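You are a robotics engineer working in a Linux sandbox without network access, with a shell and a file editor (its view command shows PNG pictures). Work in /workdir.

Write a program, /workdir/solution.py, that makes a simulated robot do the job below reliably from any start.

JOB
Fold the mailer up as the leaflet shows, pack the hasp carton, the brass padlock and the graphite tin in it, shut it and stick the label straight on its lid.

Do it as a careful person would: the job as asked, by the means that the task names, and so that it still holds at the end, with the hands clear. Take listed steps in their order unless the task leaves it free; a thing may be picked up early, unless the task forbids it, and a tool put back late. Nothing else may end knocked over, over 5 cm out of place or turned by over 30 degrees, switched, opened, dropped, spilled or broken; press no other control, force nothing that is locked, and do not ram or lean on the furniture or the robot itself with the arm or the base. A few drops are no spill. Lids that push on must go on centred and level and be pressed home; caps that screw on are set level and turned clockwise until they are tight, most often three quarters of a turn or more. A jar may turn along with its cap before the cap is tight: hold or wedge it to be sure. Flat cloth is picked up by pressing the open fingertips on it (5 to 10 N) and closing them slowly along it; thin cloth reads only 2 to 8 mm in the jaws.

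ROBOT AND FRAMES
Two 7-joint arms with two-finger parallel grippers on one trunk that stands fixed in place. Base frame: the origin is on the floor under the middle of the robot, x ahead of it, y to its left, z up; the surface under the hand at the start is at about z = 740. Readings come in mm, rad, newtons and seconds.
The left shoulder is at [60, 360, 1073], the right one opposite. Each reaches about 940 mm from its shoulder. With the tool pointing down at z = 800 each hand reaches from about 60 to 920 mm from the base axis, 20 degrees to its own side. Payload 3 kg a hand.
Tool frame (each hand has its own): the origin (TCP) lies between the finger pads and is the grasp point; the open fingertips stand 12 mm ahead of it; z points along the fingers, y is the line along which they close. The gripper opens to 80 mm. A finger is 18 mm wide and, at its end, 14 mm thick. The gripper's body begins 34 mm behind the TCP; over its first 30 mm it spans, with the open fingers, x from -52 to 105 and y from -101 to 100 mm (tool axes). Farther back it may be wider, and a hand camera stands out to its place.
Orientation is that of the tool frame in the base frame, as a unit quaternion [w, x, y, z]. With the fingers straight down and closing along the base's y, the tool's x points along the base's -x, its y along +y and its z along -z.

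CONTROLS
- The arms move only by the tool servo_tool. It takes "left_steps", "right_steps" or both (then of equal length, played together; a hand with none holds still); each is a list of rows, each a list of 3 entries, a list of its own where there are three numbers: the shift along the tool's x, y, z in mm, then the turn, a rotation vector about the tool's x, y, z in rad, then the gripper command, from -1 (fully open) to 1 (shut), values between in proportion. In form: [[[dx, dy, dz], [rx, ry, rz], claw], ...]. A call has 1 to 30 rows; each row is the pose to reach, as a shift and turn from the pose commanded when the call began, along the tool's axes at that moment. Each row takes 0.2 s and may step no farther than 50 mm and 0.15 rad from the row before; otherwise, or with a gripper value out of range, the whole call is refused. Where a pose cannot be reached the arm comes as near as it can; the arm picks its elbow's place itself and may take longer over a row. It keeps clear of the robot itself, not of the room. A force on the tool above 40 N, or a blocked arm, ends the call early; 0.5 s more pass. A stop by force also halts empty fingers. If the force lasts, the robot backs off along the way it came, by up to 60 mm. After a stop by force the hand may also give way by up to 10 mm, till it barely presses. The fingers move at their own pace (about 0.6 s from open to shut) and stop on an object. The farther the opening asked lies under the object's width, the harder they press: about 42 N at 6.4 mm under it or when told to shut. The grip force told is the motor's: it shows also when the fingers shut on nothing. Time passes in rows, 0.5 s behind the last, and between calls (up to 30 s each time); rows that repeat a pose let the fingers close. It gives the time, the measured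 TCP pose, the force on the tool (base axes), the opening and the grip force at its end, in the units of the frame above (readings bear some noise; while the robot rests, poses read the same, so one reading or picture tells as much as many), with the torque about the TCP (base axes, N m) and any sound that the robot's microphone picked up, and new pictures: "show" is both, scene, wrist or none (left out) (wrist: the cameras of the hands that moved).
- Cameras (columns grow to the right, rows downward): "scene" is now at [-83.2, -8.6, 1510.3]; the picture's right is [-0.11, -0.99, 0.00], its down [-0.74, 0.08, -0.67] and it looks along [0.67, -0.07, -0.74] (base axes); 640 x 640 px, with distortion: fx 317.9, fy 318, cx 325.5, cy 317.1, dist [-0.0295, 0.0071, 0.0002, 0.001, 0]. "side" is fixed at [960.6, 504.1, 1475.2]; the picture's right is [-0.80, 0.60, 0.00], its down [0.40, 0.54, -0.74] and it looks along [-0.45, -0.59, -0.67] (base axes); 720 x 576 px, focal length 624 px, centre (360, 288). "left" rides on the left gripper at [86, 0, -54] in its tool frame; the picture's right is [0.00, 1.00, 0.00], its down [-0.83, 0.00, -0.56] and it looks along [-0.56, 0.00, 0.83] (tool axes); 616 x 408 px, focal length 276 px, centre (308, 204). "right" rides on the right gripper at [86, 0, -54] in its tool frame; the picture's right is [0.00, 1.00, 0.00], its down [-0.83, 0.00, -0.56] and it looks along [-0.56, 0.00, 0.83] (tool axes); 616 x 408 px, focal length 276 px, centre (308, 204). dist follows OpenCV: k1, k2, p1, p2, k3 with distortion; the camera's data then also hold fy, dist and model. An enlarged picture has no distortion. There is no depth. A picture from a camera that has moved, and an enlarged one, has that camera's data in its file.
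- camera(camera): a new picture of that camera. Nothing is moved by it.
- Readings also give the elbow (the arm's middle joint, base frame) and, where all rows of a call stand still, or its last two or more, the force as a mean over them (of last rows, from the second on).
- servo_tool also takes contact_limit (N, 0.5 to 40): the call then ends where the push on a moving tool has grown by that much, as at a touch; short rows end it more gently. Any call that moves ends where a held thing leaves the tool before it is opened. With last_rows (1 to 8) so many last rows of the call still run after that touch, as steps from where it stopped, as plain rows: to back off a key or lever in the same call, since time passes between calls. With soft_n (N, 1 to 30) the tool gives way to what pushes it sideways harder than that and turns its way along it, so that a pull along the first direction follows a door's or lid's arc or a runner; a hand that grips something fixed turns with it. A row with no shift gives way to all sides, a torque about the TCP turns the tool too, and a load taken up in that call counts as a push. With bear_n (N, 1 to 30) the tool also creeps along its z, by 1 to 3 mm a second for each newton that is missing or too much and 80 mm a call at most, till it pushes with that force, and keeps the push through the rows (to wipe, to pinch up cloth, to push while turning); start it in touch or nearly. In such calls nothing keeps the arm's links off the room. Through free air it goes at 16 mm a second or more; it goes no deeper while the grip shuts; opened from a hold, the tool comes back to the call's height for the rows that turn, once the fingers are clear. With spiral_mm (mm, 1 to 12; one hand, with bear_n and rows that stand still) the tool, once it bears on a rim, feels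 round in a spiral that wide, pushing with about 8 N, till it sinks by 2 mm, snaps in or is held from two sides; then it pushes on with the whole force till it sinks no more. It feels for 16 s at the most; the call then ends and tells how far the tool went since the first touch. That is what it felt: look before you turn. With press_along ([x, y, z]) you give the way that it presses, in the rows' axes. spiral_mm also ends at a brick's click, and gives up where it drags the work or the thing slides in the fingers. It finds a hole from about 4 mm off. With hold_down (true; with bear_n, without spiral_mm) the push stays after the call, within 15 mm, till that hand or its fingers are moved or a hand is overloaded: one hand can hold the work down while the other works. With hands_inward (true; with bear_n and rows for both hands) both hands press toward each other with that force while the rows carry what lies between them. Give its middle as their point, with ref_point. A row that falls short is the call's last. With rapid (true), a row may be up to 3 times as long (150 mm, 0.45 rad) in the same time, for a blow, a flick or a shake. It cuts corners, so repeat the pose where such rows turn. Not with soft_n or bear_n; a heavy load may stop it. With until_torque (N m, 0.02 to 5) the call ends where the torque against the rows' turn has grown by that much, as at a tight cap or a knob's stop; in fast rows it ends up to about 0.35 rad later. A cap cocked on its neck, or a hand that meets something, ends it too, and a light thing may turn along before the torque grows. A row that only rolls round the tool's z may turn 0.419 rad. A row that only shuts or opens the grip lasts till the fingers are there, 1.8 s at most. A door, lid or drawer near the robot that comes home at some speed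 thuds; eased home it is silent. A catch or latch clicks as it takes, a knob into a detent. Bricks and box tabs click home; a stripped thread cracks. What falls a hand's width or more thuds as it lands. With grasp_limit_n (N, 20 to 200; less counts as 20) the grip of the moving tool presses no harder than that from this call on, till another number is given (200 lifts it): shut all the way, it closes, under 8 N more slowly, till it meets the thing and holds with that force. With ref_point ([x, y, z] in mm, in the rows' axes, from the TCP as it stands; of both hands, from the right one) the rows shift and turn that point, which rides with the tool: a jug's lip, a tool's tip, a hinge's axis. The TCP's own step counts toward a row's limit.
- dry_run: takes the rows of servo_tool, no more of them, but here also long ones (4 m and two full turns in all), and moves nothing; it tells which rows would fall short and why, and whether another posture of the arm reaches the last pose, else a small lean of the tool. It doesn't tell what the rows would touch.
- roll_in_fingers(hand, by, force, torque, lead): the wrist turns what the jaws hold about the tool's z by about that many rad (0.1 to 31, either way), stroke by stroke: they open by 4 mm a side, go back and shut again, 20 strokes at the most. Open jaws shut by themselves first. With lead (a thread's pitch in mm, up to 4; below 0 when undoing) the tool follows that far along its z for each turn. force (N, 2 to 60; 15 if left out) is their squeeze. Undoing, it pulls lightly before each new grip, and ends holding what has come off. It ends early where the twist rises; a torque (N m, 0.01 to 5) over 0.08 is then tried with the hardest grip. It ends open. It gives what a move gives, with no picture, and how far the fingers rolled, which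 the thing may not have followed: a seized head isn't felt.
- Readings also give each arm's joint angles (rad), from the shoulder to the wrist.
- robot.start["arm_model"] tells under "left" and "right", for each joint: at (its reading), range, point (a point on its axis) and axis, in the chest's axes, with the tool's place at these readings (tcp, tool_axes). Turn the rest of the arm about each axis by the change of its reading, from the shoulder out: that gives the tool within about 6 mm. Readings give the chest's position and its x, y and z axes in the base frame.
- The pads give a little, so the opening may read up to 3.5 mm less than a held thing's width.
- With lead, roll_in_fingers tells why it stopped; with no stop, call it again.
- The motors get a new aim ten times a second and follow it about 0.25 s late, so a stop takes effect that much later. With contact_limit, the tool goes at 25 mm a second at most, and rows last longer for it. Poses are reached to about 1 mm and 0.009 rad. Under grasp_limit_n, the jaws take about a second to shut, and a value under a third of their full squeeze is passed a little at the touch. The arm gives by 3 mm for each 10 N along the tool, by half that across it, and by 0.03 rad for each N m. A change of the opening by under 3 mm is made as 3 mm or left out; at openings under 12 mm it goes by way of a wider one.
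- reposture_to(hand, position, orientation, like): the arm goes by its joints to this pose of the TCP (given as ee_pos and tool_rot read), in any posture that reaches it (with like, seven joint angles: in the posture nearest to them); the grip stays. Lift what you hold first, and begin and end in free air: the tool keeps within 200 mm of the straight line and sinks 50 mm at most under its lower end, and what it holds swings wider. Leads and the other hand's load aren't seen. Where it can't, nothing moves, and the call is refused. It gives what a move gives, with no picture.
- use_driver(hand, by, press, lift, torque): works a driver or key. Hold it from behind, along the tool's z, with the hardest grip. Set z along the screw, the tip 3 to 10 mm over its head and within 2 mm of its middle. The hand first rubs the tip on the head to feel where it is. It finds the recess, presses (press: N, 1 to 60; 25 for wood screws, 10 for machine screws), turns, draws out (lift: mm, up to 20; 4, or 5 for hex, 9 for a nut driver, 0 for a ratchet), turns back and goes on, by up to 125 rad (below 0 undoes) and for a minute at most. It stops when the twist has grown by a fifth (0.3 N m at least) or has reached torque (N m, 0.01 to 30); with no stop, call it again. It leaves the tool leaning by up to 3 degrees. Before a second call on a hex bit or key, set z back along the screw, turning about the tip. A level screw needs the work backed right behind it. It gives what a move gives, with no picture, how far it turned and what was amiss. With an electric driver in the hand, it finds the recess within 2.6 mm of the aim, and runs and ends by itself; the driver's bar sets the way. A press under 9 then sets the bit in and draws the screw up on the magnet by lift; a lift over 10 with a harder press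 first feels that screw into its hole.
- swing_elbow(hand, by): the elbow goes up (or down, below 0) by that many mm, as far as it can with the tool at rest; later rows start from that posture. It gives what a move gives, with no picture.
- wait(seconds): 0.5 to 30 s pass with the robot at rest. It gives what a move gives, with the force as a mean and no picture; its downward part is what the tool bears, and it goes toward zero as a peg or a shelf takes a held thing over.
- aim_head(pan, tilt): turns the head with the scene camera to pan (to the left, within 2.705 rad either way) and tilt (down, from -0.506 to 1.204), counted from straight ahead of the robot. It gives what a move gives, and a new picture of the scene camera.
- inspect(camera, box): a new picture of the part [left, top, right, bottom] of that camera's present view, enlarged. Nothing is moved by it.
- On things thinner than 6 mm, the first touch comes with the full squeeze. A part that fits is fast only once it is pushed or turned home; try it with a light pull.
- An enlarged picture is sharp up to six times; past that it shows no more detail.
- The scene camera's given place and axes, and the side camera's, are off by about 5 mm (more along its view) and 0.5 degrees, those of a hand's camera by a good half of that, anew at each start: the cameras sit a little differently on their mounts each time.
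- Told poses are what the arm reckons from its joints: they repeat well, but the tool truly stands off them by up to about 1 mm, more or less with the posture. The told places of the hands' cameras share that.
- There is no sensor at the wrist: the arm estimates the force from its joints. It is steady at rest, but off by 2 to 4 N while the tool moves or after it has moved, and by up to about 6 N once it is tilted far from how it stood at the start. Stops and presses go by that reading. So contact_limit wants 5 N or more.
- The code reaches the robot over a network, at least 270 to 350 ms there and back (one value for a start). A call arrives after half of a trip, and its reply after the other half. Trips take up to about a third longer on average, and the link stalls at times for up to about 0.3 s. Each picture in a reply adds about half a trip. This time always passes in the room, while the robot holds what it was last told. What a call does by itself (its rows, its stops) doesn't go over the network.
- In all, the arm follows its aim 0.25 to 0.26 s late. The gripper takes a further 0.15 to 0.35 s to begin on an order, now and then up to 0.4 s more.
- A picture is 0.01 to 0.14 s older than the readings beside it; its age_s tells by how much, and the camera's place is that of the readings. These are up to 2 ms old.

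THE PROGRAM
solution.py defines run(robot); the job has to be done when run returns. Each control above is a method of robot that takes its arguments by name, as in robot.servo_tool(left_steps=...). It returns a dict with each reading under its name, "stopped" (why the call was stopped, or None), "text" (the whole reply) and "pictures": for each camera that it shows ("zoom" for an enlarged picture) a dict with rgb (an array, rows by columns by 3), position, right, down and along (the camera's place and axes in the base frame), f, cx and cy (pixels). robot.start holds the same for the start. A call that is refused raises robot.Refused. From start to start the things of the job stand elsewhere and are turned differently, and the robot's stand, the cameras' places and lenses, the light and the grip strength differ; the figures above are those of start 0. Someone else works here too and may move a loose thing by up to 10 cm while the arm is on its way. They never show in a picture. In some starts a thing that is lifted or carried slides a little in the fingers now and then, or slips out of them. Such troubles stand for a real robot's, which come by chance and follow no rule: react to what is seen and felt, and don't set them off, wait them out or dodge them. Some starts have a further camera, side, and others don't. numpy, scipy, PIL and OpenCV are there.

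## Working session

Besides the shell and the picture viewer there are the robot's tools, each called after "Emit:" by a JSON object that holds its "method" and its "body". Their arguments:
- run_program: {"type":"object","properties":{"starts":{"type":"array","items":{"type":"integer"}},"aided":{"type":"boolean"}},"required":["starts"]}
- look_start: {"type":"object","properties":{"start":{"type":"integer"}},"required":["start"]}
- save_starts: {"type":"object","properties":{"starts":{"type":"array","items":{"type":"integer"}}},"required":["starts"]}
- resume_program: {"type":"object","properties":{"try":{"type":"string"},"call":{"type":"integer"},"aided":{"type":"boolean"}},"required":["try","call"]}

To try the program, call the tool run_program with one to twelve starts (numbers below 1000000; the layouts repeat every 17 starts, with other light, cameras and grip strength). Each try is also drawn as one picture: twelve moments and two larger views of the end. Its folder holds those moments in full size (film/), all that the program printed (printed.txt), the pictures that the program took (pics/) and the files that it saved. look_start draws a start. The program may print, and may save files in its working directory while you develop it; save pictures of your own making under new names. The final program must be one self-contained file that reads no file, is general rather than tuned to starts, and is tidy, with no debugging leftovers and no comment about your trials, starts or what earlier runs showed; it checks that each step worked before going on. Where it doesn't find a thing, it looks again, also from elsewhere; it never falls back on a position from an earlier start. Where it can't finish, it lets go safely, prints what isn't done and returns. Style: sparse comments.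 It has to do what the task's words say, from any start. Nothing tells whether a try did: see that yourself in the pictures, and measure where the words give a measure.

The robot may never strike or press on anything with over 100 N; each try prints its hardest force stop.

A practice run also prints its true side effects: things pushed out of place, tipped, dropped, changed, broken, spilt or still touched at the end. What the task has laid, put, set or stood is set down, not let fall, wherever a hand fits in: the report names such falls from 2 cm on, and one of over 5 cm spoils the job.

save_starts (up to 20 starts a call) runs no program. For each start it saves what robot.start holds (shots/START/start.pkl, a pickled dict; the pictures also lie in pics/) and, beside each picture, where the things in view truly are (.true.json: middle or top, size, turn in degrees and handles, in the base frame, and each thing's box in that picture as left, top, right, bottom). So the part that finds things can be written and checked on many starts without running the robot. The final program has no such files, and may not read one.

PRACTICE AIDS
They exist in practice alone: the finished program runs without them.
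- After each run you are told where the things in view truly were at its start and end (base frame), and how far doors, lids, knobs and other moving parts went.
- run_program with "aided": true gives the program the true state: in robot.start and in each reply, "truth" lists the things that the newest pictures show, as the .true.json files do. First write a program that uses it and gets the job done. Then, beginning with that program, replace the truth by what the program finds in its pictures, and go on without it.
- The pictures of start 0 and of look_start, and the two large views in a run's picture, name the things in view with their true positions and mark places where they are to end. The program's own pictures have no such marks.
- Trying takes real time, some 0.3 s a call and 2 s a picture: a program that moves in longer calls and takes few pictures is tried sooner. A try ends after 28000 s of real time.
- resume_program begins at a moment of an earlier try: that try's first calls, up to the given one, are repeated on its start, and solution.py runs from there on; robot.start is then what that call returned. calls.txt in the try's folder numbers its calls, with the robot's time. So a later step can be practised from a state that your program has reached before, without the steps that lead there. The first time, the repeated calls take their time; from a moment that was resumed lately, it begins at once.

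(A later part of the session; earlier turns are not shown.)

Emit:
{"method": "run_program", "body": {"starts": [36,40,41,44,35,39,42,48,50,58,64,63], "aided": true}}

```text
start 36: the program ran to its end; ended at 946 s after 516 calls; force stops 1, the hardest at 40 N; side effects: none; picture: runs/079_start36/film.png
truly, at the start (base frame, mm): mailer middle [496.0, -60.0, 741.0], turned -76.0 degrees; hasp carton middle [592.0, 235.0, 757.0], turned 83.0 degrees; mailer inside top [500.0, -59.0, 743.0], turned -76.0 degrees; brass padlock middle [661.0, 222.0, 757.0], turned 164.0 degrees; graphite tin middle [521.0, 247.0, 757.0], turned 80.0 degrees; label middle [518.0, -469.0, 816.0], turned -71.0 degrees; order board middle [592.0, 235.0, 744.0], turned 80.0 degrees; mailer right front ear middle [443.0, -192.0, 741.0], turned to -0.0 degrees (shut 90.0, open 0.0); mailer right outer wall middle [526.0, -179.0, 741.0], turned to -0.0 degrees (shut 90.0, open 0.0); mailer right wall top middle [534.0, -210.0, 741.0], turned to 0.0 degrees (shut 90.0, open 0.0); mailer right inner wall middle [542.0, -241.0, 741.0], turned to 0.0 degrees (shut 90.0, open 0.0); mailer left lid wing middle [636.0, 82.0, 741.0], turned to 0.0 degrees (shut 90.0, open 0.0); mailer front wall middle [414.0, -81.0, 741.0], turned to 0.0 degrees (shut 90.0, open 0.0); mailer right back ear middle [606.0, -151.0, 741.0], turned to 0.0 degrees (shut 90.0, open 0.0); mailer left back ear middle [550.0, 72.0, 741.0], turned to 0.0 degrees (shut 90.0, open 0.0); mailer back wall middle [580.0, -39.0, 741.0], turned to -0.0 degrees (shut 90.0, open 0.0)
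truly, at the end (base frame, mm): mailer middle [504.0, -80.0, 741.0], turned -91.0 degrees; hasp carton middle [501.0, -128.0, 751.0], turned 177.0 degrees; mailer inside top [508.0, -80.0, 743.0], turned -91.0 degrees; brass padlock middle [513.0, -32.0, 751.0], turned -91.0 degrees; graphite tin middle [526.0, -84.0, 751.0], turned 79.0 degrees; label middle [504.0, -101.0, 799.0], turned -90.0 degrees; label feeder middle [573.0, -450.0, 777.0], turned -71.0 degrees; order board middle [592.0, 235.0, 744.0], turned 80.0 degrees; mailer right wall top middle [502.0, -170.0, 800.0], turned to 88.5 degrees (shut 90.0, open 0.0); mailer left wall top middle [506.0, 10.0, 800.0], turned to 88.1 degrees (shut 90.0, open 0.0); mailer right outer wall middle [502.0, -174.0, 771.0], turned to 89.5 degrees (shut 90.0, open 0.0); mailer left outer wall middle [506.0, 13.0, 771.0], turned to 89.5 degrees (shut 90.0, open 0.0); mailer right lid wing middle [503.0, -163.0, 776.0], turned to 88.9 degrees (shut 90.0, open 0.0); mailer left lid wing middle [506.0, 2.0, 776.0], turned to 88.9 degrees (shut 90.0, open 0.0); mailer right inner wall middle [502.0, -167.0, 771.0], turned to 90.8 degrees (shut 90.0, open 0.0); mailer left front ear middle [474.0, 10.0, 769.0], turned to 89.5 degrees (shut 90.0, open 0.0)
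truly, parts that move: mailer right front ear turns from 90 (shut) to 0 (open) degrees: -0 at the start, -5 to 142.5 on the way, 89.5 at the end; mailer right outer wall turns from 90 (shut) to 0 (open) degrees: -0 at the start, -0 to 90.4 on the way, 89.5 at the end; mailer right wall top turns from 90 (shut) to 0 (open) degrees: 0 at the start, 0 to 98.9 on the way, 88.5 at the end; mailer right inner wall turns from 90 (shut) to 0 (open) degrees: 0 at the start, 0 to 111.6 on the way, 90.8 at the end; mailer left lid wing turns from 90 (shut) to 0 (open) degrees: 0 at the start, -0.4 to 153.6 on the way, 88.9 at the end; mailer front wall turns from 90 (shut) to 0 (open) degrees: 0 at the start, 0 to 137.2 on the way, 89.4 at the end; mailer right back ear turns from 90 (shut) to 0 (open) degrees: 0 at the start, -0.2 to 143.5 on the way, 89.5 at the end; mailer left back ear turns from 90 (shut) to 0 (open) degrees: 0 at the start, -2.5 to 144.4 on the way, 89.5 at the end

start 40: the program ran to its end; ended at 849 s after 470 calls; force stops 0; side effects: none; picture: runs/079_start40/film.png
truly, at the start (base frame, mm): mailer middle [514.0, -155.0, 741.0], turned -68.0 degrees; hasp carton middle [624.0, 150.0, 757.0], turned -93.0 degrees; mailer inside top [517.0, -153.0, 743.0], turned -68.0 degrees; brass padlock middle [555.0, 159.0, 757.0], turned -12.0 degrees; graphite tin middle [696.0, 142.0, 757.0], turned -96.0 degrees; label middle [523.0, -520.0, 816.0], turned -101.0 degrees; order board middle [624.0, 150.0, 744.0], turned -96.0 degrees; mailer right front ear middle [478.0, -293.0, 741.0], turned to -0.0 degrees (shut 90.0, open 0.0); mailer front wall middle [434.0, -186.0, 741.0], turned to 0.0 degrees (shut 90.0, open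 0.0); mailer right outer wall middle [559.0, -269.0, 741.0], turned to -0.0 degrees (shut 90.0, open 0.0); mailer left back ear middle [549.0, -17.0, 741.0], turned to 0.0 degrees (shut 90.0, open 0.0); mailer left lid wing middle [634.0, 4.0, 741.0], turned to 0.0 degrees (shut 90.0, open 0.0); mailer right wall top middle [571.0, -299.0, 741.0], turned to 0.0 degrees (shut 90.0, open 0.0); mailer left inner wall middle [445.0, 18.0, 741.0], turned to 0.0 degrees (shut 90.0, open 0.0); mailer right inner wall middle [583.0, -328.0, 741.0], turned to 0.0 degrees (shut 90.0, open 0.0); mailer left wall top middle [456.0, -11.0, 741.0], turned to 0.0 degrees (shut 90.0, open 0.0)
truly, at the end (base frame, mm): mailer middle [501.0, -160.0, 741.0], turned -92.0 degrees; hasp carton middle [506.0, -208.0, 751.0], turned -3.0 degrees; mailer inside top [505.0, -160.0, 743.0], turned -92.0 degrees; brass padlock middle [494.0, -117.0, 751.0], turned 91.0 degrees; graphite tin middle [633.0, 133.0, 757.0], turned -102.0 degrees; label middle [523.0, -520.0, 816.0], turned -101.0 degrees; label feeder middle [580.0, -531.0, 777.0], turned -101.0 degrees; mailer right lid wing middle [582.0, -266.0, 848.0], turned to 0.3 degrees (shut 90.0, open 0.0); mailer left lid wing middle [589.0, -60.0, 848.0], turned to 1.0 degrees (shut 90.0, open 0.0); order board middle [624.0, 150.0, 744.0], turned -96.0 degrees; mailer left wall top middle [504.0, -70.0, 800.0], turned to 88.6 degrees (shut 90.0, open 0.0); mailer right wall top middle [498.0, -250.0, 800.0], turned to 89.1 degrees (shut 90.0, open 0.0); mailer left outer wall middle [504.0, -67.0, 771.0], turned to 89.5 degrees (shut 90.0, open 0.0); mailer right outer wall middle [498.0, -254.0, 771.0], turned to 89.5 degrees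 (shut 90.0, open 0.0); mailer left front ear middle [473.0, -69.0, 769.0], turned to 89.5 degrees (shut 90.0, open 0.0); mailer left inner wall middle [504.0, -74.0, 771.0], turned to 90.7 degrees (shut 90.0, open 0.0)
truly, parts that move: mailer right front ear turns from 90 (shut) to 0 (open) degrees: -0 at the start, -4.2 to 147.6 on the way, 89.5 at the end; mailer front wall turns from 90 (shut) to 0 (open) degrees: 0 at the start, 0 to 136.8 on the way, 90.2 at the end; mailer right outer wall turns from 90 (shut) to 0 (open) degrees: -0 at the start, -0 to 90.4 on the way, 89.5 at the end; mailer left back ear turns from 90 (shut) to 0 (open) degrees: 0 at the start, -6.3 to 147.1 on the way, 89.5 at the end; mailer left lid wing turns from 90 (shut) to 0 (open) degrees: 0 at the start, 0 to 2.6 on the way, 1 at the end; mailer right wall top turns from 90 (shut) to 0 (open) degrees: 0 at the start, 0 to 98.2 on the way, 89.1 at the end; mailer left inner wall turns from 90 (shut) to 0 (open) degrees: 0 at the start, 0 to 109.4 on the way, 90.7 at the end; mailer right inner wall turns from 90 (shut) to 0 (open) degrees: 0 at the start, 0 to 110.6 on the way, 90.2 at the end

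start 41: the program ran to its end; ended at 887 s after 474 calls; force stops 0; side effects: none; picture: runs/079_start41/film.png
truly, at the start (base frame, mm): mailer middle [540.0, -132.0, 741.0], turned -100.0 degrees; hasp carton middle [557.0, 204.0, 757.0], turned 65.0 degrees; mailer inside top [544.0, -132.0, 743.0], turned -100.0 degrees; brass padlock middle [618.0, 170.0, 757.0], turned 146.0 degrees; graphite tin middle [494.0, 239.0, 757.0], turned 62.0 degrees; label middle [600.0, -377.0, 816.0], turned -118.0 degrees; label feeder middle [651.0, -404.0, 777.0], turned -118.0 degrees; mailer right back ear middle [603.0, -259.0, 741.0], turned to 0.0 degrees (shut 90.0, open 0.0); order board middle [557.0, 204.0, 744.0], turned 62.0 degrees; mailer right inner wall middle [508.0, -316.0, 741.0], turned to 0.0 degrees (shut 90.0, open 0.0); mailer right wall top middle [514.0, -284.0, 741.0], turned to 0.0 degrees (shut 90.0, open 0.0); mailer right outer wall middle [519.0, -253.0, 741.0], turned to -0.0 degrees (shut 90.0, open 0.0); mailer right lid wing middle [690.0, -263.0, 741.0], turned to 0.0 degrees (shut 90.0, open 0.0); mailer left inner wall middle [572.0, 52.0, 741.0], turned to 0.0 degrees (shut 90.0, open 0.0); mailer right front ear middle [438.0, -231.0, 741.0], turned to -0.0 degrees (shut 90.0, open 0.0); mailer back wall middle [625.0, -146.0, 741.0], turned to -0.0 degrees (shut 90.0, open 0.0)
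truly, at the end (base frame, mm): mailer middle [478.0, -115.0, 741.0], turned -90.0 degrees; hasp carton middle [483.0, -162.0, 751.0], turned 178.0 degrees; mailer inside top [482.0, -115.0, 743.0], turned -90.0 degrees; brass padlock middle [484.0, -66.0, 751.0], turned -90.0 degrees; graphite tin middle [501.0, -117.0, 751.0], turned 62.0 degrees; label middle [481.0, -135.0, 799.0], turned -89.0 degrees; order board middle [557.0, 204.0, 744.0], turned 62.0 degrees; label feeder middle [651.0, -404.0, 777.0], turned -118.0 degrees; mailer right wall top middle [478.0, -205.0, 800.0], turned to 89.0 degrees (shut 90.0, open 0.0); mailer left wall top middle [478.0, -25.0, 800.0], turned to 89.2 degrees (shut 90.0, open 0.0); mailer right outer wall middle [478.0, -208.0, 771.0], turned to 89.5 degrees (shut 90.0, open 0.0); mailer left outer wall middle [478.0, -21.0, 771.0], turned to 89.5 degrees (shut 90.0, open 0.0); mailer right lid wing middle [479.0, -197.0, 776.0], turned to 88.9 degrees (shut 90.0, open 0.0); mailer left lid wing middle [479.0, -32.0, 776.0], turned to 89.0 degrees (shut 90.0, open 0.0); mailer right inner wall middle [478.0, -201.0, 771.0], turned to 90.3 degrees (shut 90.0, open 0.0); mailer left inner wall middle [478.0, -28.0, 771.0], turned to 90.1 degrees (shut 90.0, open 0.0)
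truly, parts that move: mailer right back ear turns from 90 (shut) to 0 (open) degrees: 0 at the start, -1.1 to 143.8 on the way, 89.5 at the end; mailer right inner wall turns from 90 (shut) to 0 (open) degrees: 0 at the start, 0 to 109.1 on the way, 90.3 at the end; mailer right wall top turns from 90 (shut) to 0 (open) degrees: 0 at the start, 0 to 98.9 on the way, 89 at the end; mailer right outer wall turns from 90 (shut) to 0 (open) degrees: -0 at the start, -0 to 90.4 on the way, 89.5 at the end; mailer right lid wing turns from 90 (shut) to 0 (open) degrees: 0 at the start, 0 to 152.4 on the way, 88.9 at the end; mailer left inner wall turns from 90 (shut) to 0 (open) degrees: 0 at the start, 0 to 101.8 on the way, 90.1 at the end; mailer right front ear turns from 90 (shut) to 0 (open) degrees: -0 at the start, -2.9 to 143.9 on the way, 89.5 at the end; mailer back wall turns from 90 (shut) to 0 (open) degrees: -0 at the start, -0.2 to 138.1 on the way, 90.9 at the end

start 44: the program ran to its end; ended at 916 s after 480 calls; force stops 0; side effects: none; picture: runs/079_start44/film.png
truly, at the start (base frame, mm): mailer middle [574.0, -125.0, 741.0], turned -61.0 degrees; hasp carton middle [682.0, 243.0, 757.0], turned -107.0 degrees; mailer inside top [578.0, -123.0, 743.0], turned -61.0 degrees; brass padlock middle [617.0, 268.0, 757.0], turned -26.0 degrees; graphite tin middle [750.0, 218.0, 757.0], turned -110.0 degrees; label middle [565.0, -455.0, 816.0], turned -67.0 degrees; mailer front wall middle [500.0, -166.0, 741.0], turned to 0.0 degrees (shut 90.0, open 0.0); mailer right front ear middle [557.0, -266.0, 741.0], turned to -0.0 degrees (shut 90.0, open 0.0); order board middle [682.0, 243.0, 744.0], turned -110.0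 degrees; mailer right outer wall middle [634.0, -232.0, 741.0], turned to -0.0 degrees (shut 90.0, open 0.0); mailer right wall top middle [650.0, -260.0, 741.0], turned to 0.0 degrees (shut 90.0, open 0.0); mailer left front ear middle [445.0, -66.0, 741.0], turned to -0.0 degrees (shut 90.0, open 0.0); mailer right inner wall middle [665.0, -288.0, 741.0], turned to 0.0 degrees (shut 90.0, open 0.0); mailer left outer wall middle [514.0, -18.0, 741.0], turned to -0.0 degrees (shut 90.0, open 0.0); label feeder middle [618.0, -433.0, 777.0], turned -67.0 degrees; mailer back wall middle [649.0, -83.0, 741.0], turned to -0.0 degrees (shut 90.0, open 0.0)
truly, at the end (base frame, mm): mailer middle [528.0, -68.0, 741.0], turned -89.0 degrees; hasp carton middle [537.0, -117.0, 751.0], turned 0.0 degrees; mailer inside top [532.0, -68.0, 743.0], turned -89.0 degrees; brass padlock middle [521.0, -20.0, 751.0], turned 91.0 degrees; graphite tin middle [540.0, -70.0, 751.0], turned -109.0 degrees; label middle [529.0, -86.0, 799.0], turned -88.0 degrees; label feeder middle [618.0, -432.0, 777.0], turned -67.0 degrees; mailer right wall top middle [530.0, -158.0, 800.0], turned to 90.2 degrees (shut 90.0, open 0.0); mailer left wall top middle [527.0, 22.0, 800.0], turned to 89.5 degrees (shut 90.0, open 0.0); order board middle [682.0, 243.0, 744.0], turned -110.0 degrees; mailer right outer wall middle [530.0, -161.0, 771.0], turned to 89.5 degrees (shut 90.0, open 0.0); mailer left outer wall middle [526.0, 26.0, 771.0], turned to 89.5 degrees (shut 90.0, open 0.0); mailer right lid wing middle [530.0, -150.0, 776.0], turned to 88.9 degrees (shut 90.0, open 0.0); mailer right inner wall middle [530.0, -154.0, 771.0], turned to 89.0 degrees (shut 90.0, open 0.0); mailer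 left lid wing middle [527.0, 15.0, 776.0], turned to 88.9 degrees (shut 90.0, open 0.0); mailer left inner wall middle [527.0, 19.0, 771.0], turned to 89.8 degrees (shut 90.0, open 0.0)
truly, parts that move: mailer front wall turns from 90 (shut) to 0 (open) degrees: 0 at the start, 0 to 137.1 on the way, 89.4 at the end; mailer right front ear turns from 90 (shut) to 0 (open) degrees: -0 at the start, -4.8 to 141.6 on the way, 89.5 at the end; mailer right outer wall turns from 90 (shut) to 0 (open) degrees: -0 at the start, -0 to 90.4 on the way, 89.5 at the end; mailer right wall top turns from 90 (shut) to 0 (open) degrees: 0 at the start, 0 to 99 on the way, 90.2 at the end; mailer left front ear turns from 90 (shut) to 0 (open) degrees: -0 at the start, -1.5 to 149.2 on the way, 89.5 at the end; mailer right inner wall turns from 90 (shut) to 0 (open) degrees: 0 at the start, 0 to 107.5 on the way, 89 at the end; mailer left outer wall turns from 90 (shut) to 0 (open) degrees: -0 at the start, -0 to 90.5 on the way, 89.5 at the end; mailer back wall turns from 90 (shut) to 0 (open) degrees: -0 at the start, -0.2 to 139.3 on the way, 90.9 at the end

start 35: the program ran to its end; ended at 927 s after 477 calls; force stops 0; side effects: none; picture: runs/079_start35/film.png
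truly, at the start (base frame, mm): mailer middle [511.0, 39.0, 741.0], turned -67.0 degrees; hasp carton middle [586.0, 331.0, 757.0], turned -91.0 degrees; mailer inside top [515.0, 41.0, 743.0], turned -67.0 degrees; brass padlock middle [516.0, 336.0, 757.0], turned -10.0 degrees; graphite tin middle [658.0, 326.0, 757.0], turned -94.0 degrees; label middle [607.0, -278.0, 816.0], turned -83.0 degrees; mailer right front ear middle [480.0, -99.0, 741.0], turned to -0.0 degrees (shut 90.0, open 0.0); mailer right wall top middle [573.0, -103.0, 741.0], turned to 0.0 degrees (shut 90.0, open 0.0); mailer right inner wall middle [585.0, -132.0, 741.0], turned to 0.0 degrees (shut 90.0, open 0.0); mailer right outer wall middle [560.0, -73.0, 741.0], turned to -0.0 degrees (shut 90.0, open 0.0); order board middle [586.0, 331.0, 744.0], turned -94.0 degrees; label feeder middle [665.0, -270.0, 777.0], turned -83.0 degrees; mailer right back ear middle [634.0, -33.0, 741.0], turned to 0.0 degrees (shut 90.0, open 0.0); mailer front wall middle [433.0, 6.0, 741.0], turned to 0.0 degrees (shut 90.0, open 0.0); mailer left inner wall middle [438.0, 211.0, 741.0], turned to 0.0 degrees (shut 90.0, open 0.0); mailer left wall top middle [450.0, 182.0, 741.0], turned to 0.0 degrees (shut 90.0, open 0.0)
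truly, at the end (base frame, mm): mailer middle [491.0, -32.0, 741.0], turned -91.0 degrees; hasp carton middle [494.0, -80.0, 751.0], turned -1.0 degrees; mailer inside top [495.0, -32.0, 743.0], turned -91.0 degrees; brass padlock middle [485.0, 15.0, 751.0], turned 92.0 degrees; graphite tin middle [501.0, -33.0, 751.0], turned -94.0 degrees; label middle [490.0, -51.0, 799.0], turned -89.0 degrees; order board middle [586.0, 331.0, 744.0], turned -94.0 degrees; label feeder middle [664.0, -270.0, 777.0], turned -83.0 degrees; mailer right wall top middle [490.0, -122.0, 800.0], turned to 88.9 degrees (shut 90.0, open 0.0); mailer left wall top middle [492.0, 59.0, 800.0], turned to 88.6 degrees (shut 90.0, open 0.0); mailer right outer wall middle [490.0, -125.0, 771.0], turned to 89.5 degrees (shut 90.0, open 0.0); mailer left outer wall middle [492.0, 62.0, 771.0], turned to 89.5 degrees (shut 90.0, open 0.0); mailer right lid wing middle [490.0, -114.0, 776.0], turned to 88.9 degrees (shut 90.0, open 0.0); mailer right inner wall middle [490.0, -118.0, 771.0], turned to 90.3 degrees (shut 90.0, open 0.0); mailer right front ear middle [458.0, -121.0, 769.0], turned to 89.5 degrees (shut 90.0, open 0.0); mailer right back ear middle [521.0, -122.0, 769.0], turned to 89.5 degrees (shut 90.0, open 0.0)
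truly, parts that move: mailer right front ear turns from 90 (shut) to 0 (open) degrees: -0 at the start, -3.6 to 146.9 on the way, 89.5 at the end; mailer right wall top turns from 90 (shut) to 0 (open) degrees: 0 at the start, 0 to 99.5 on the way, 88.9 at the end; mailer right inner wall turns from 90 (shut) to 0 (open) degrees: 0 at the start, 0 to 110.4 on the way, 90.3 at the end; mailer right outer wall turns from 90 (shut) to 0 (open) degrees: -0 at the start, -0 to 90.4 on the way, 89.5 at the end; mailer right back ear turns from 90 (shut) to 0 (open) degrees: 0 at the start, -1.1 to 145.2 on the way, 89.5 at the end; mailer front wall turns from 90 (shut) to 0 (open) degrees: 0 at the start, 0 to 136.4 on the way, 89.4 at the end; mailer left inner wall turns from 90 (shut) to 0 (open) degrees: 0 at the start, 0 to 110.1 on the way, 90.7 at the end; mailer left wall top turns from 90 (shut) to 0 (open) degrees: 0 at the start, 0 to 99.1 on the way, 88.6 at the end

start 39: the program ran to its end; ended at 945 s after 501 calls; force stops 1, the hardest at 40 N; side effects: none; picture: runs/079_start39/film.png
truly, at the start (base frame, mm): mailer middle [451.0, -33.0, 741.0], turned -87.0 degrees; hasp carton middle [542.0, 285.0, 757.0], turned -86.0 degrees; mailer inside top [455.0, -32.0, 743.0], turned -87.0 degrees; brass padlock middle [472.0, 285.0, 757.0], turned -5.0 degrees; graphite tin middle [614.0, 286.0, 757.0], turned -89.0 degrees; label middle [507.0, -338.0, 816.0], turned -109.0 degrees; order board middle [542.0, 285.0, 744.0], turned -89.0 degrees; mailer right back ear middle [542.0, -142.0, 741.0], turned to 0.0 degrees (shut 90.0, open 0.0); mailer left inner wall middle [440.0, 154.0, 741.0], turned to 0.0 degrees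 (shut 90.0, open 0.0); mailer right outer wall middle [459.0, -155.0, 741.0], turned to -0.0 degrees (shut 90.0, open 0.0); mailer right wall top middle [461.0, -187.0, 741.0], turned to 0.0 degrees (shut 90.0, open 0.0); mailer right inner wall middle [462.0, -219.0, 741.0], turned to 0.0 degrees (shut 90.0, open 0.0); mailer left wall top middle [442.0, 122.0, 741.0], turned to 0.0 degrees (shut 90.0, open 0.0); mailer right lid wing middle [628.0, -125.0, 741.0], turned to 0.0 degrees (shut 90.0, open 0.0); mailer back wall middle [537.0, -27.0, 741.0], turned to -0.0 degrees (shut 90.0, open 0.0); mailer right front ear middle [374.0, -152.0, 741.0], turned to -0.0 degrees (shut 90.0, open 0.0)
truly, at the end (base frame, mm): mailer middle [473.0, -32.0, 741.0], turned -90.0 degrees; hasp carton middle [473.0, -81.0, 751.0], turned 0.0 degrees; mailer inside top [477.0, -32.0, 743.0], turned -90.0 degrees; brass padlock middle [464.0, 12.0, 751.0], turned 90.0 degrees; graphite tin middle [476.0, -35.0, 751.0], turned -90.0 degrees; label middle [472.0, -53.0, 799.0], turned -88.0 degrees; label feeder middle [562.0, -356.0, 777.0], turned -109.0 degrees; order board middle [542.0, 285.0, 744.0], turned -89.0 degrees; mailer right wall top middle [472.0, -123.0, 800.0], turned to 88.2 degrees (shut 90.0, open 0.0); mailer left wall top middle [473.0, 58.0, 800.0], turned to 89.1 degrees (shut 90.0, open 0.0); mailer right outer wall middle [472.0, -126.0, 771.0], turned to 89.5 degrees (shut 90.0, open 0.0); mailer left outer wall middle [473.0, 61.0, 771.0], turned to 89.5 degrees (shut 90.0, open 0.0); mailer right lid wing middle [473.0, -115.0, 776.0], turned to 88.9 degrees (shut 90.0, open 0.0); mailer left lid wing middle [474.0, 50.0, 776.0], turned to 88.9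 degrees (shut 90.0, open 0.0); mailer right inner wall middle [472.0, -119.0, 771.0], turned to 91.0 degrees (shut 90.0, open 0.0); mailer right front ear middle [440.0, -122.0, 769.0], turned to 89.5 degrees (shut 90.0, open 0.0)
truly, parts that move: mailer right back ear turns from 90 (shut) to 0 (open) degrees: 0 at the start, -1.1 to 145.3 on the way, 89.5 at the end; mailer left inner wall turns from 90 (shut) to 0 (open) degrees: 0 at the start, 0 to 108.5 on the way, 90.2 at the end; mailer right outer wall turns from 90 (shut) to 0 (open) degrees: -0 at the start, -0 to 90.4 on the way, 89.5 at the end; mailer right wall top turns from 90 (shut) to 0 (open) degrees: 0 at the start, 0 to 98.9 on the way, 88.2 at the end; mailer right inner wall turns from 90 (shut) to 0 (open) degrees: 0 at the start, 0 to 111.3 on the way, 91 at the end; mailer left wall top turns from 90 (shut) to 0 (open) degrees: 0 at the start, 0 to 99.4 on the way, 89.1 at the end; mailer right lid wing turns from 90 (shut) to 0 (open) degrees: 0 at the start, 0 to 153.9 on the way, 88.9 at the end; mailer back wall turns from 90 (shut) to 0 (open) degrees: -0 at the start, -0.7 to 138.7 on the way, 90.9 at the end

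start 42: the program ran to its end; ended at 892 s after 480 calls; force stops 0; side effects: none; picture: runs/079_start42/film.png
truly, at the start (base frame, mm): mailer middle [445.0, -55.0, 741.0], turned -78.0 degrees; hasp carton middle [546.0, 239.0, 757.0], turned -88.0 degrees; mailer inside top [449.0, -54.0, 743.0], turned -78.0 degrees; brass padlock middle [476.0, 241.0, 757.0], turned -7.0 degrees; graphite tin middle [618.0, 238.0, 757.0], turned -91.0 degrees; label middle [478.0, -403.0, 816.0], turned -116.0 degrees; order board middle [546.0, 239.0, 744.0], turned -91.0 degrees; mailer right back ear middle [550.0, -151.0, 741.0], turned to 0.0 degrees (shut 90.0, open 0.0); mailer right lid wing middle [632.0, -122.0, 741.0], turned to 0.0 degrees (shut 90.0, open 0.0); mailer right inner wall middle [482.0, -238.0, 741.0], turned to 0.0 degrees (shut 90.0, open 0.0); mailer right wall top middle [476.0, -207.0, 741.0], turned to 0.0 degrees (shut 90.0, open 0.0); mailer right outer wall middle [469.0, -175.0, 741.0], turned to -0.0 degrees (shut 90.0, open 0.0); mailer left inner wall middle [407.0, 128.0, 741.0], turned to 0.0 degrees (shut 90.0, open 0.0); mailer left back ear middle [504.0, 74.0, 741.0], turned to 0.0 degrees (shut 90.0, open 0.0); mailer left lid wing middle [591.0, 80.0, 741.0], turned to 0.0 degrees (shut 90.0, open 0.0); mailer left wall top middle [414.0, 97.0, 741.0], turned to 0.0 degrees (shut 90.0, open 0.0)
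truly, at the end (base frame, mm): mailer middle [512.0, -78.0, 741.0], turned -89.0 degrees; hasp carton middle [521.0, -124.0, 751.0], turned 0.0 degrees; mailer inside top [516.0, -78.0, 743.0], turned -89.0 degrees; brass padlock middle [503.0, -30.0, 751.0], turned 92.0 degrees; graphite tin middle [544.0, -80.0, 751.0], turned -89.0 degrees; label middle [512.0, -99.0, 799.0], turned -88.0 degrees; label feeder middle [530.0, -428.0, 777.0], turned -116.0 degrees; order board middle [546.0, 239.0, 744.0], turned -91.0 degrees; mailer right wall top middle [513.0, -168.0, 800.0], turned to 89.1 degrees (shut 90.0, open 0.0); mailer left wall top middle [510.0, 12.0, 800.0], turned to 88.7 degrees (shut 90.0, open 0.0); mailer right outer wall middle [513.0, -171.0, 771.0], turned to 89.5 degrees (shut 90.0, open 0.0); mailer left outer wall middle [510.0, 16.0, 771.0], turned to 89.5 degrees (shut 90.0, open 0.0); mailer right lid wing middle [514.0, -160.0, 776.0], turned to 88.9 degrees (shut 90.0, open 0.0); mailer right front ear middle [482.0, -169.0, 769.0], turned to 89.5 degrees (shut 90.0, open 0.0); mailer right inner wall middle [513.0, -164.0, 771.0], turned to 90.2 degrees (shut 90.0, open 0.0); mailer left lid wing middle [510.0, 5.0, 776.0], turned to 88.9 degrees (shut 90.0, open 0.0)
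truly, parts that move: mailer right back ear turns from 90 (shut) to 0 (open) degrees: 0 at the start, -1 to 146.1 on the way, 89.5 at the end; mailer right lid wing turns from 90 (shut) to 0 (open) degrees: 0 at the start, 0 to 150.5 on the way, 88.9 at the end; mailer right inner wall turns from 90 (shut) to 0 (open) degrees: 0 at the start, 0 to 105.2 on the way, 90.2 at the end; mailer right wall top turns from 90 (shut) to 0 (open) degrees: 0 at the start, 0 to 99.3 on the way, 89.1 at the end; mailer right outer wall turns from 90 (shut) to 0 (open) degrees: -0 at the start, -0 to 90.4 on the way, 89.5 at the end; mailer left inner wall turns from 90 (shut) to 0 (open) degrees: 0 at the start, 0 to 110.4 on the way, 90.6 at the end; mailer left back ear turns from 90 (shut) to 0 (open) degrees: 0 at the start, -5.8 to 146.3 on the way, 89.5 at the end; mailer left lid wing turns from 90 (shut) to 0 (open) degrees: 0 at the start, 0 to 152.4 on the way, 88.9 at the end

start 48: the program ran to its end; ended at 893 s after 479 calls; force stops 0; side effects: none; picture: runs/079_start48/film.png
truly, at the start (base frame, mm): mailer middle [462.0, -208.0, 741.0], turned -77.0 degrees; hasp carton middle [538.0, 136.0, 757.0], turned -91.0 degrees; mailer inside top [466.0, -207.0, 743.0], turned -77.0 degrees; brass padlock middle [469.0, 142.0, 757.0], turned -10.0 degrees; graphite tin middle [610.0, 132.0, 757.0], turned -94.0 degrees; label middle [556.0, -499.0, 816.0], turned -78.0 degrees; mailer right outer wall middle [490.0, -327.0, 741.0], turned to -0.0 degrees (shut 90.0, open 0.0); mailer right front ear middle [406.0, -339.0, 741.0], turned to -0.0 degrees (shut 90.0, open 0.0); mailer right wall top middle [497.0, -359.0, 741.0],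 turned to 0.0 degrees (shut 90.0, open 0.0); mailer right inner wall middle [505.0, -390.0, 741.0], turned to 0.0 degrees (shut 90.0, open 0.0); mailer front wall middle [379.0, -227.0, 741.0], turned to 0.0 degrees (shut 90.0, open 0.0); mailer right back ear middle [570.0, -301.0, 741.0], turned to 0.0 degrees (shut 90.0, open 0.0); mailer back wall middle [545.0, -188.0, 741.0], turned to -0.0 degrees (shut 90.0, open 0.0); order board middle [538.0, 136.0, 744.0], turned -94.0 degrees; label feeder middle [613.0, -487.0, 777.0], turned -78.0 degrees; mailer right lid wing middle [651.0, -270.0, 741.0], turned to 0.0 degrees (shut 90.0, open 0.0)
truly, at the end (base frame, mm): mailer middle [482.0, -177.0, 741.0], turned -91.0 degrees; hasp carton middle [481.0, -224.0, 751.0], turned -1.0 degrees; mailer inside top [486.0, -177.0, 743.0], turned -91.0 degrees; brass padlock middle [474.0, -125.0, 751.0], turned 90.0 degrees; graphite tin middle [494.0, -180.0, 751.0], turned -95.0 degrees; label middle [482.0, -199.0, 799.0], turned -90.0 degrees; label feeder middle [613.0, -487.0, 777.0], turned -78.0 degrees; order board middle [538.0, 136.0, 744.0], turned -94.0 degrees; mailer right wall top middle [480.0, -267.0, 800.0], turned to 90.4 degrees (shut 90.0, open 0.0); mailer left wall top middle [484.0, -86.0, 800.0], turned to 88.5 degrees (shut 90.0, open 0.0); mailer right outer wall middle [480.0, -270.0, 771.0], turned to 89.5 degrees (shut 90.0, open 0.0); mailer left outer wall middle [484.0, -83.0, 771.0], turned to 89.5 degrees (shut 90.0, open 0.0); mailer right lid wing middle [481.0, -259.0, 776.0], turned to 88.9 degrees (shut 90.0, open 0.0); mailer right inner wall middle [480.0, -263.0, 771.0], turned to 88.9 degrees (shut 90.0, open 0.0); mailer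 left lid wing middle [484.0, -94.0, 776.0], turned to 88.9 degrees (shut 90.0, open 0.0); mailer right back ear middle [511.0, -267.0, 769.0], turned to 89.5 degrees (shut 90.0, open 0.0)
truly, parts that move: mailer right outer wall turns from 90 (shut) to 0 (open) degrees: -0 at the start, -0 to 90.4 on the way, 89.5 at the end; mailer right front ear turns from 90 (shut) to 0 (open) degrees: -0 at the start, -2.9 to 146.7 on the way, 89.5 at the end; mailer right wall top turns from 90 (shut) to 0 (open) degrees: 0 at the start, 0 to 99.2 on the way, 90.4 at the end; mailer right inner wall turns from 90 (shut) to 0 (open) degrees: 0 at the start, 0 to 108.5 on the way, 88.9 at the end; mailer front wall turns from 90 (shut) to 0 (open) degrees: 0 at the start, 0 to 136 on the way, 89.4 at the end; mailer right back ear turns from 90 (shut) to 0 (open) degrees: 0 at the start, -1 to 147.5 on the way, 89.5 at the end; mailer back wall turns from 90 (shut) to 0 (open) degrees: -0 at the start, -0.8 to 139.1 on the way, 90.9 at the end; mailer right lid wing turns from 90 (shut) to 0 (open) degrees: 0 at the start, 0 to 153.4 on the way, 88.9 at the end

start 50: the program ran to its end; ended at 995 s after 531 calls; force stops 0; side effects: none; picture: runs/079_start50/film.png
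truly, at the start (base frame, mm): mailer middle [541.0, -78.0, 741.0], turned -81.0 degrees; hasp carton middle [680.0, 253.0, 757.0], turned -69.0 degrees; mailer inside top [545.0, -77.0, 743.0], turned -81.0 degrees; brass padlock middle [613.0, 233.0, 757.0], turned 12.0 degrees; graphite tin middle [748.0, 276.0, 757.0], turned -72.0 degrees; label middle [675.0, -374.0, 816.0], turned -122.0 degrees; mailer right wall top middle [564.0, -231.0, 741.0], turned to 0.0 degrees (shut 90.0, open 0.0); mailer right inner wall middle [569.0, -263.0, 741.0], turned to 0.0 degrees (shut 90.0, open 0.0); mailer right outer wall middle [559.0, -199.0, 741.0], turned to -0.0 degrees (shut 90.0, open 0.0); mailer right back ear middle [641.0, -179.0, 741.0], turned to 0.0 degrees (shut 90.0, open 0.0); mailer right front ear middle [475.0, -204.0, 741.0], turned to -0.0 degrees (shut 90.0, open 0.0); mailer right lid wing middle [725.0, -155.0, 741.0], turned to 0.0 degrees (shut 90.0, open 0.0); order board middle [680.0, 253.0, 744.0], turned -72.0 degrees; mailer back wall middle [625.0, -65.0, 741.0], turned to -0.0 degrees (shut 90.0, open 0.0); label feeder middle [725.0, -404.0, 777.0], turned -122.0 degrees; mailer front wall middle [456.0, -91.0, 741.0], turned to 0.0 degrees (shut 90.0, open 0.0)
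truly, at the end (base frame, mm): mailer middle [524.0, -84.0, 741.0], turned -89.0 degrees; hasp carton middle [525.0, -131.0, 751.0], turned 1.0 degrees; mailer inside top [528.0, -84.0, 743.0], turned -89.0 degrees; brass padlock middle [512.0, -37.0, 751.0], turned 92.0 degrees; graphite tin middle [551.0, -87.0, 751.0], turned -73.0 degrees; label middle [525.0, -104.0, 799.0], turned -88.0 degrees; mailer right wall top middle [525.0, -174.0, 800.0], turned to 88.2 degrees (shut 90.0, open 0.0); mailer left wall top middle [522.0, 6.0, 800.0], turned to 89.4 degrees (shut 90.0, open 0.0); label feeder middle [725.0, -404.0, 777.0], turned -122.0 degrees; order board middle [680.0, 253.0, 744.0], turned -72.0 degrees; mailer right outer wall middle [525.0, -177.0, 771.0], turned to 89.5 degrees (shut 90.0, open 0.0); mailer left outer wall middle [522.0, 10.0, 771.0], turned to 89.5 degrees (shut 90.0, open 0.0); mailer right lid wing middle [526.0, -166.0, 776.0], turned to 88.9 degrees (shut 90.0, open 0.0); mailer right front ear middle [493.0, -175.0, 769.0], turned to 89.5 degrees (shut 90.0, open 0.0); mailer right inner wall middle [525.0, -170.0, 771.0], turned to 91.1 degrees (shut 90.0, open 0.0); mailer left lid wing middle [523.0, -1.0, 776.0], turned to 88.9 degrees (shut 90.0, open 0.0)
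truly, parts that move: mailer right wall top turns from 90 (shut) to 0 (open) degrees: 0 at the start, 0 to 99 on the way, 88.2 at the end; mailer right inner wall turns from 90 (shut) to 0 (open) degrees: 0 at the start, 0 to 109.9 on the way, 91.1 at the end; mailer right outer wall turns from 90 (shut) to 0 (open) degrees: -0 at the start, -0 to 90.4 on the way, 89.5 at the end; mailer right back ear turns from 90 (shut) to 0 (open) degrees: 0 at the start, -1 to 146.6 on the way, 89.5 at the end; mailer right front ear turns from 90 (shut) to 0 (open) degrees: -0 at the start, -3.2 to 147.5 on the way, 89.5 at the end; mailer right lid wing turns from 90 (shut) to 0 (open) degrees: 0 at the start, 0 to 155 on the way, 88.9 at the end; mailer back wall turns from 90 (shut) to 0 (open) degrees: -0 at the start, -0.2 to 137.8 on the way, 90.9 at the end; mailer front wall turns from 90 (shut) to 0 (open) degrees: 0 at the start, 0 to 136.1 on the way, 89.4 at the end

start 58: the program ran to its end; ended at 919 s after 485 calls; force stops 0; side effects: none; picture: runs/079_start58/film.png
truly, at the start (base frame, mm): mailer middle [540.0, -132.0, 741.0], turned -100.0 degrees; hasp carton middle [557.0, 204.0, 757.0], turned 64.0 degrees; mailer inside top [544.0, -133.0, 743.0], turned -100.0 degrees; brass padlock middle [618.0, 170.0, 757.0], turned 145.0 degrees; graphite tin middle [494.0, 238.0, 757.0], turned 61.0 degrees; label middle [600.0, -377.0, 816.0], turned -118.0 degrees; order board middle [557.0, 204.0, 744.0], turned 61.0 degrees; label feeder middle [651.0, -404.0, 777.0], turned -118.0 degrees; mailer right inner wall middle [508.0, -316.0, 741.0], turned to 0.0 degrees (shut 90.0, open 0.0); mailer right wall top middle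 [514.0, -285.0, 741.0], turned to 0.0 degrees (shut 90.0, open 0.0); mailer right outer wall middle [519.0, -253.0, 741.0], turned to -0.0 degrees (shut 90.0, open 0.0); mailer right back ear middle [603.0, -259.0, 741.0], turned to 0.0 degrees (shut 90.0, open 0.0); mailer right front ear middle [438.0, -231.0, 741.0], turned to -0.0 degrees (shut 90.0, open 0.0); mailer left inner wall middle [572.0, 52.0, 741.0], turned to 0.0 degrees (shut 90.0, open 0.0); mailer right lid wing middle [690.0, -263.0, 741.0], turned to 0.0 degrees (shut 90.0, open 0.0); mailer left wall top middle [566.0, 21.0, 741.0], turned to 0.0 degrees (shut 90.0, open 0.0)
truly, at the end (base frame, mm): mailer middle [487.0, -111.0, 741.0], turned -90.0 degrees; hasp carton middle [487.0, -158.0, 751.0], turned -179.0 degrees; mailer inside top [491.0, -111.0, 743.0], turned -90.0 degrees; brass padlock middle [497.0, -64.0, 751.0], turned -89.0 degrees; graphite tin middle [516.0, -112.0, 751.0], turned 62.0 degrees; label middle [488.0, -133.0, 799.0], turned -88.0 degrees; order board middle [557.0, 204.0, 744.0], turned 61.0 degrees; label feeder middle [651.0, -404.0, 777.0], turned -118.0 degrees; mailer right wall top middle [487.0, -202.0, 800.0], turned to 90.0 degrees (shut 90.0, open 0.0); mailer left wall top middle [486.0, -21.0, 800.0], turned to 88.7 degrees (shut 90.0, open 0.0); mailer right outer wall middle [487.0, -205.0, 771.0], turned to 89.5 degrees (shut 90.0, open 0.0); mailer left outer wall middle [486.0, -18.0, 771.0], turned to 89.5 degrees (shut 90.0, open 0.0); mailer right lid wing middle [488.0, -194.0, 776.0], turned to 88.9 degrees (shut 90.0, open 0.0); mailer right inner wall middle [487.0, -198.0, 771.0], turned to 89.3 degrees (shut 90.0, open 0.0); mailer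 right front ear middle [456.0, -202.0, 769.0], turned to 89.5 degrees (shut 90.0, open 0.0); mailer right back ear middle [519.0, -201.0, 769.0], turned to 89.5 degrees (shut 90.0, open 0.0)
truly, parts that move: mailer right inner wall turns from 90 (shut) to 0 (open) degrees: 0 at the start, 0 to 99.9 on the way, 89.3 at the end; mailer right wall top turns from 90 (shut) to 0 (open) degrees: 0 at the start, 0 to 99.1 on the way, 90 at the end; mailer right outer wall turns from 90 (shut) to 0 (open) degrees: -0 at the start, -0 to 90.4 on the way, 89.5 at the end; mailer right back ear turns from 90 (shut) to 0 (open) degrees: 0 at the start, -1.1 to 148.5 on the way, 89.5 at the end; mailer right front ear turns from 90 (shut) to 0 (open) degrees: -0 at the start, -4.2 to 146.2 on the way, 89.5 at the end; mailer left inner wall turns from 90 (shut) to 0 (open) degrees: 0 at the start, 0 to 109.6 on the way, 90.6 at the end; mailer right lid wing turns from 90 (shut) to 0 (open) degrees: 0 at the start, 0 to 154.2 on the way, 88.9 at the end; mailer left wall top turns from 90 (shut) to 0 (open) degrees: 0 at the start, 0 to 99 on the way, 88.7 at the end

start 64: the program ran to its end; ended at 1029 s after 568 calls; force stops 1, the hardest at 40 N; side effects: none; picture: runs/079_start64/film.png
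truly, at the start (base frame, mm): mailer middle [498.0, -19.0, 741.0], turned -78.0 degrees; hasp carton middle [589.0, 318.0, 757.0], turned -94.0 degrees; mailer inside top [502.0, -18.0, 743.0], turned -78.0 degrees; brass padlock middle [520.0, 328.0, 757.0], turned -13.0 degrees; graphite tin middle [660.0, 310.0, 757.0], turned -97.0 degrees; label middle [620.0, -217.0, 816.0], turned -124.0 degrees; mailer right wall top middle [531.0, -170.0, 741.0], turned to 0.0 degrees (shut 90.0, open 0.0); mailer right outer wall middle [524.0, -139.0, 741.0], turned to -0.0 degrees (shut 90.0, open 0.0); mailer right inner wall middle [538.0, -202.0, 741.0], turned to 0.0 degrees (shut 90.0, open 0.0); mailer right front ear middle [440.0, -149.0, 741.0], turned to -0.0 degrees (shut 90.0, open 0.0); mailer right back ear middle [604.0, -113.0, 741.0], turned to 0.0 degrees (shut 90.0, open 0.0); label feeder middle [668.0, -250.0, 777.0], turned -124.0 degrees; mailer front wall middle [415.0, -37.0, 741.0], turned to 0.0 degrees (shut 90.0, open 0.0); mailer back wall middle [581.0, -1.0, 741.0], turned to -0.0 degrees (shut 90.0, open 0.0); mailer right lid wing middle [686.0, -84.0, 741.0], turned to 0.0 degrees (shut 90.0, open 0.0); order board middle [589.0, 318.0, 744.0], turned -97.0 degrees
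truly, at the end (base frame, mm): mailer middle [513.0, -5.0, 741.0], turned -93.0 degrees; hasp carton middle [514.0, -51.0, 751.0], turned -4.0 degrees; mailer inside top [517.0, -5.0, 743.0], turned -93.0 degrees; brass padlock middle [504.0, 42.0, 751.0], turned 90.0 degrees; graphite tin middle [526.0, -6.0, 751.0], turned -97.0 degrees; label middle [511.0, -25.0, 799.0], turned -92.0 degrees; order board middle [589.0, 318.0, 744.0], turned -97.0 degrees; label feeder middle [668.0, -249.0, 777.0], turned -124.0 degrees; mailer right wall top middle [508.0, -95.0, 800.0], turned to 88.1 degrees (shut 90.0, open 0.0); mailer left wall top middle [517.0, 85.0, 800.0], turned to 88.1 degrees (shut 90.0, open 0.0); mailer right outer wall middle [508.0, -99.0, 771.0], turned to 89.5 degrees (shut 90.0, open 0.0); mailer left outer wall middle [517.0, 88.0, 771.0], turned to 89.5 degrees (shut 90.0, open 0.0); mailer right lid wing middle [510.0, -88.0, 776.0], turned to 88.9 degrees (shut 90.0, open 0.0); mailer right back ear middle [540.0, -97.0, 769.0], turned to 89.5 degrees (shut 90.0, open 0.0); mailer left front ear middle [485.0, 86.0, 769.0], turned to 89.5 degrees (shut 90.0, open 0.0); mailer left lid wing middle [517.0, 77.0, 776.0], turned to 88.9 degrees (shut 90.0, open 0.0)
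truly, parts that move: mailer right wall top turns from 90 (shut) to 0 (open) degrees: 0 at the start, 0 to 99.2 on the way, 88.1 at the end; mailer right outer wall turns from 90 (shut) to 0 (open) degrees: -0 at the start, -0 to 90.5 on the way, 89.5 at the end; mailer right inner wall turns from 90 (shut) to 0 (open) degrees: 0 at the start, 0 to 113.4 on the way, 91.2 at the end; mailer right front ear turns from 90 (shut) to 0 (open) degrees: -0 at the start, -3.9 to 144.2 on the way, 89.5 at the end; mailer right back ear turns from 90 (shut) to 0 (open) degrees: 0 at the start, -1.1 to 143.1 on the way, 89.5 at the end; mailer front wall turns from 90 (shut) to 0 (open) degrees: 0 at the start, 0 to 136.6 on the way, 89.5 at the end; mailer back wall turns from 90 (shut) to 0 (open) degrees: -0 at the start, -1.5 to 138.8 on the way, 90.9 at the end; mailer right lid wing turns from 90 (shut) to 0 (open) degrees: 0 at the start, 0 to 155.4 on the way, 88.9 at the end

start 63: the program ran to its end; ended at 1013 s after 523 calls; force stops 1, the hardest at 40 N; side effects: none; picture: runs/079_start63/film.png
truly, at the start (base frame, mm): mailer middle [456.0, -176.0, 741.0], turned -119.0 degrees; hasp carton middle [454.0, 197.0, 757.0], turned 96.0 degrees; mailer inside top [459.0, -178.0, 743.0], turned -119.0 degrees; brass padlock middle [524.0, 199.0, 757.0], turned 177.0 degrees; graphite tin middle [382.0, 194.0, 757.0], turned 93.0 degrees; label middle [461.0, -478.0, 816.0], turned -102.0 degrees; mailer right back ear middle [473.0, -318.0, 741.0], turned to 0.0 degrees (shut 90.0, open 0.0); mailer right outer wall middle [396.0, -283.0, 741.0], turned to -0.0 degrees (shut 90.0, open 0.0); mailer right lid wing middle [553.0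, -350.0, 741.0], turned to 0.0 degrees (shut 90.0, open 0.0); mailer right wall top middle [380.0, -311.0, 741.0], turned to 0.0 degrees (shut 90.0, open 0.0); label feeder middle [518.0, -489.0, 777.0], turned -102.0 degrees; mailer right inner wall middle [364.0, -339.0, 741.0], turned to 0.0 degrees (shut 90.0, open 0.0); order board middle [454.0, 197.0, 744.0], turned 93.0 degrees; mailer back wall middle [530.0, -218.0, 741.0], turned to -0.0 degrees (shut 90.0, open 0.0); mailer lid middle [603.0, -260.0, 741.0], turned to -0.0 degrees (shut 90.0, open 0.0); mailer right front ear middle [326.0, -235.0, 741.0], turned to -0.0 degrees (shut 90.0, open 0.0)
truly, at the end (base frame, mm): mailer middle [476.0, -119.0, 741.0], turned -92.0 degrees; hasp carton middle [471.0, -170.0, 751.0], turned -179.0 degrees; mailer inside top [480.0, -119.0, 743.0], turned -92.0 degrees; brass padlock middle [480.0, -74.0, 751.0], turned -92.0 degrees; graphite tin middle [496.0, -124.0, 751.0], turned 101.0 degrees; label middle [475.0, -140.0, 799.0], turned -90.0 degrees; label feeder middle [518.0, -489.0, 777.0], turned -102.0 degrees; order board middle [454.0, 197.0, 744.0], turned 93.0 degrees; mailer right wall top middle [473.0, -209.0, 800.0], turned to 89.4 degrees (shut 90.0, open 0.0); mailer left wall top middle [478.0, -29.0, 800.0], turned to 88.6 degrees (shut 90.0, open 0.0); mailer right outer wall middle [473.0, -212.0, 771.0], turned to 89.5 degrees (shut 90.0, open 0.0); mailer left outer wall middle [478.0, -25.0, 771.0], turned to 89.5 degrees (shut 90.0, open 0.0); mailer right lid wing middle [474.0, -201.0, 776.0], turned to 88.9 degrees (shut 90.0, open 0.0); mailer right back ear middle [504.0, -210.0, 769.0], turned to 89.5 degrees (shut 90.0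, open 0.0); mailer right inner wall middle [473.0, -205.0, 771.0], turned to 89.9 degrees (shut 90.0, open 0.0); mailer right front ear middle [441.0, -208.0, 769.0], turned to 89.5 degrees (shut 90.0, open 0.0)
truly, parts that move: mailer right back ear turns from 90 (shut) to 0 (open) degrees: 0 at the start, -1 to 147.3 on the way, 89.5 at the end; mailer right outer wall turns from 90 (shut) to 0 (open) degrees: -0 at the start, -0 to 90.4 on the way, 89.5 at the end; mailer right lid wing turns from 90 (shut) to 0 (open) degrees: 0 at the start, 0 to 153.9 on the way, 88.9 at the end; mailer right wall top turns from 90 (shut) to 0 (open) degrees: 0 at the start, 0 to 97.9 on the way, 89.4 at the end; mailer right inner wall turns from 90 (shut) to 0 (open) degrees: 0 at the start, 0 to 110.8 on the way, 89.9 at the end; mailer back wall turns from 90 (shut) to 0 (open) degrees: -0 at the start, -0.2 to 140.7 on the way, 90.9 at the end; mailer lid turns from 90 (shut) to 0 (open) degrees: -0 at the start, -55.9 to 91.5 on the way, 91.5 at the end; mailer right front ear turns from 90 (shut) to 0 (open) degrees: -0 at the start, -4.8 to 147.1 on the way, 89.5 at the end
```

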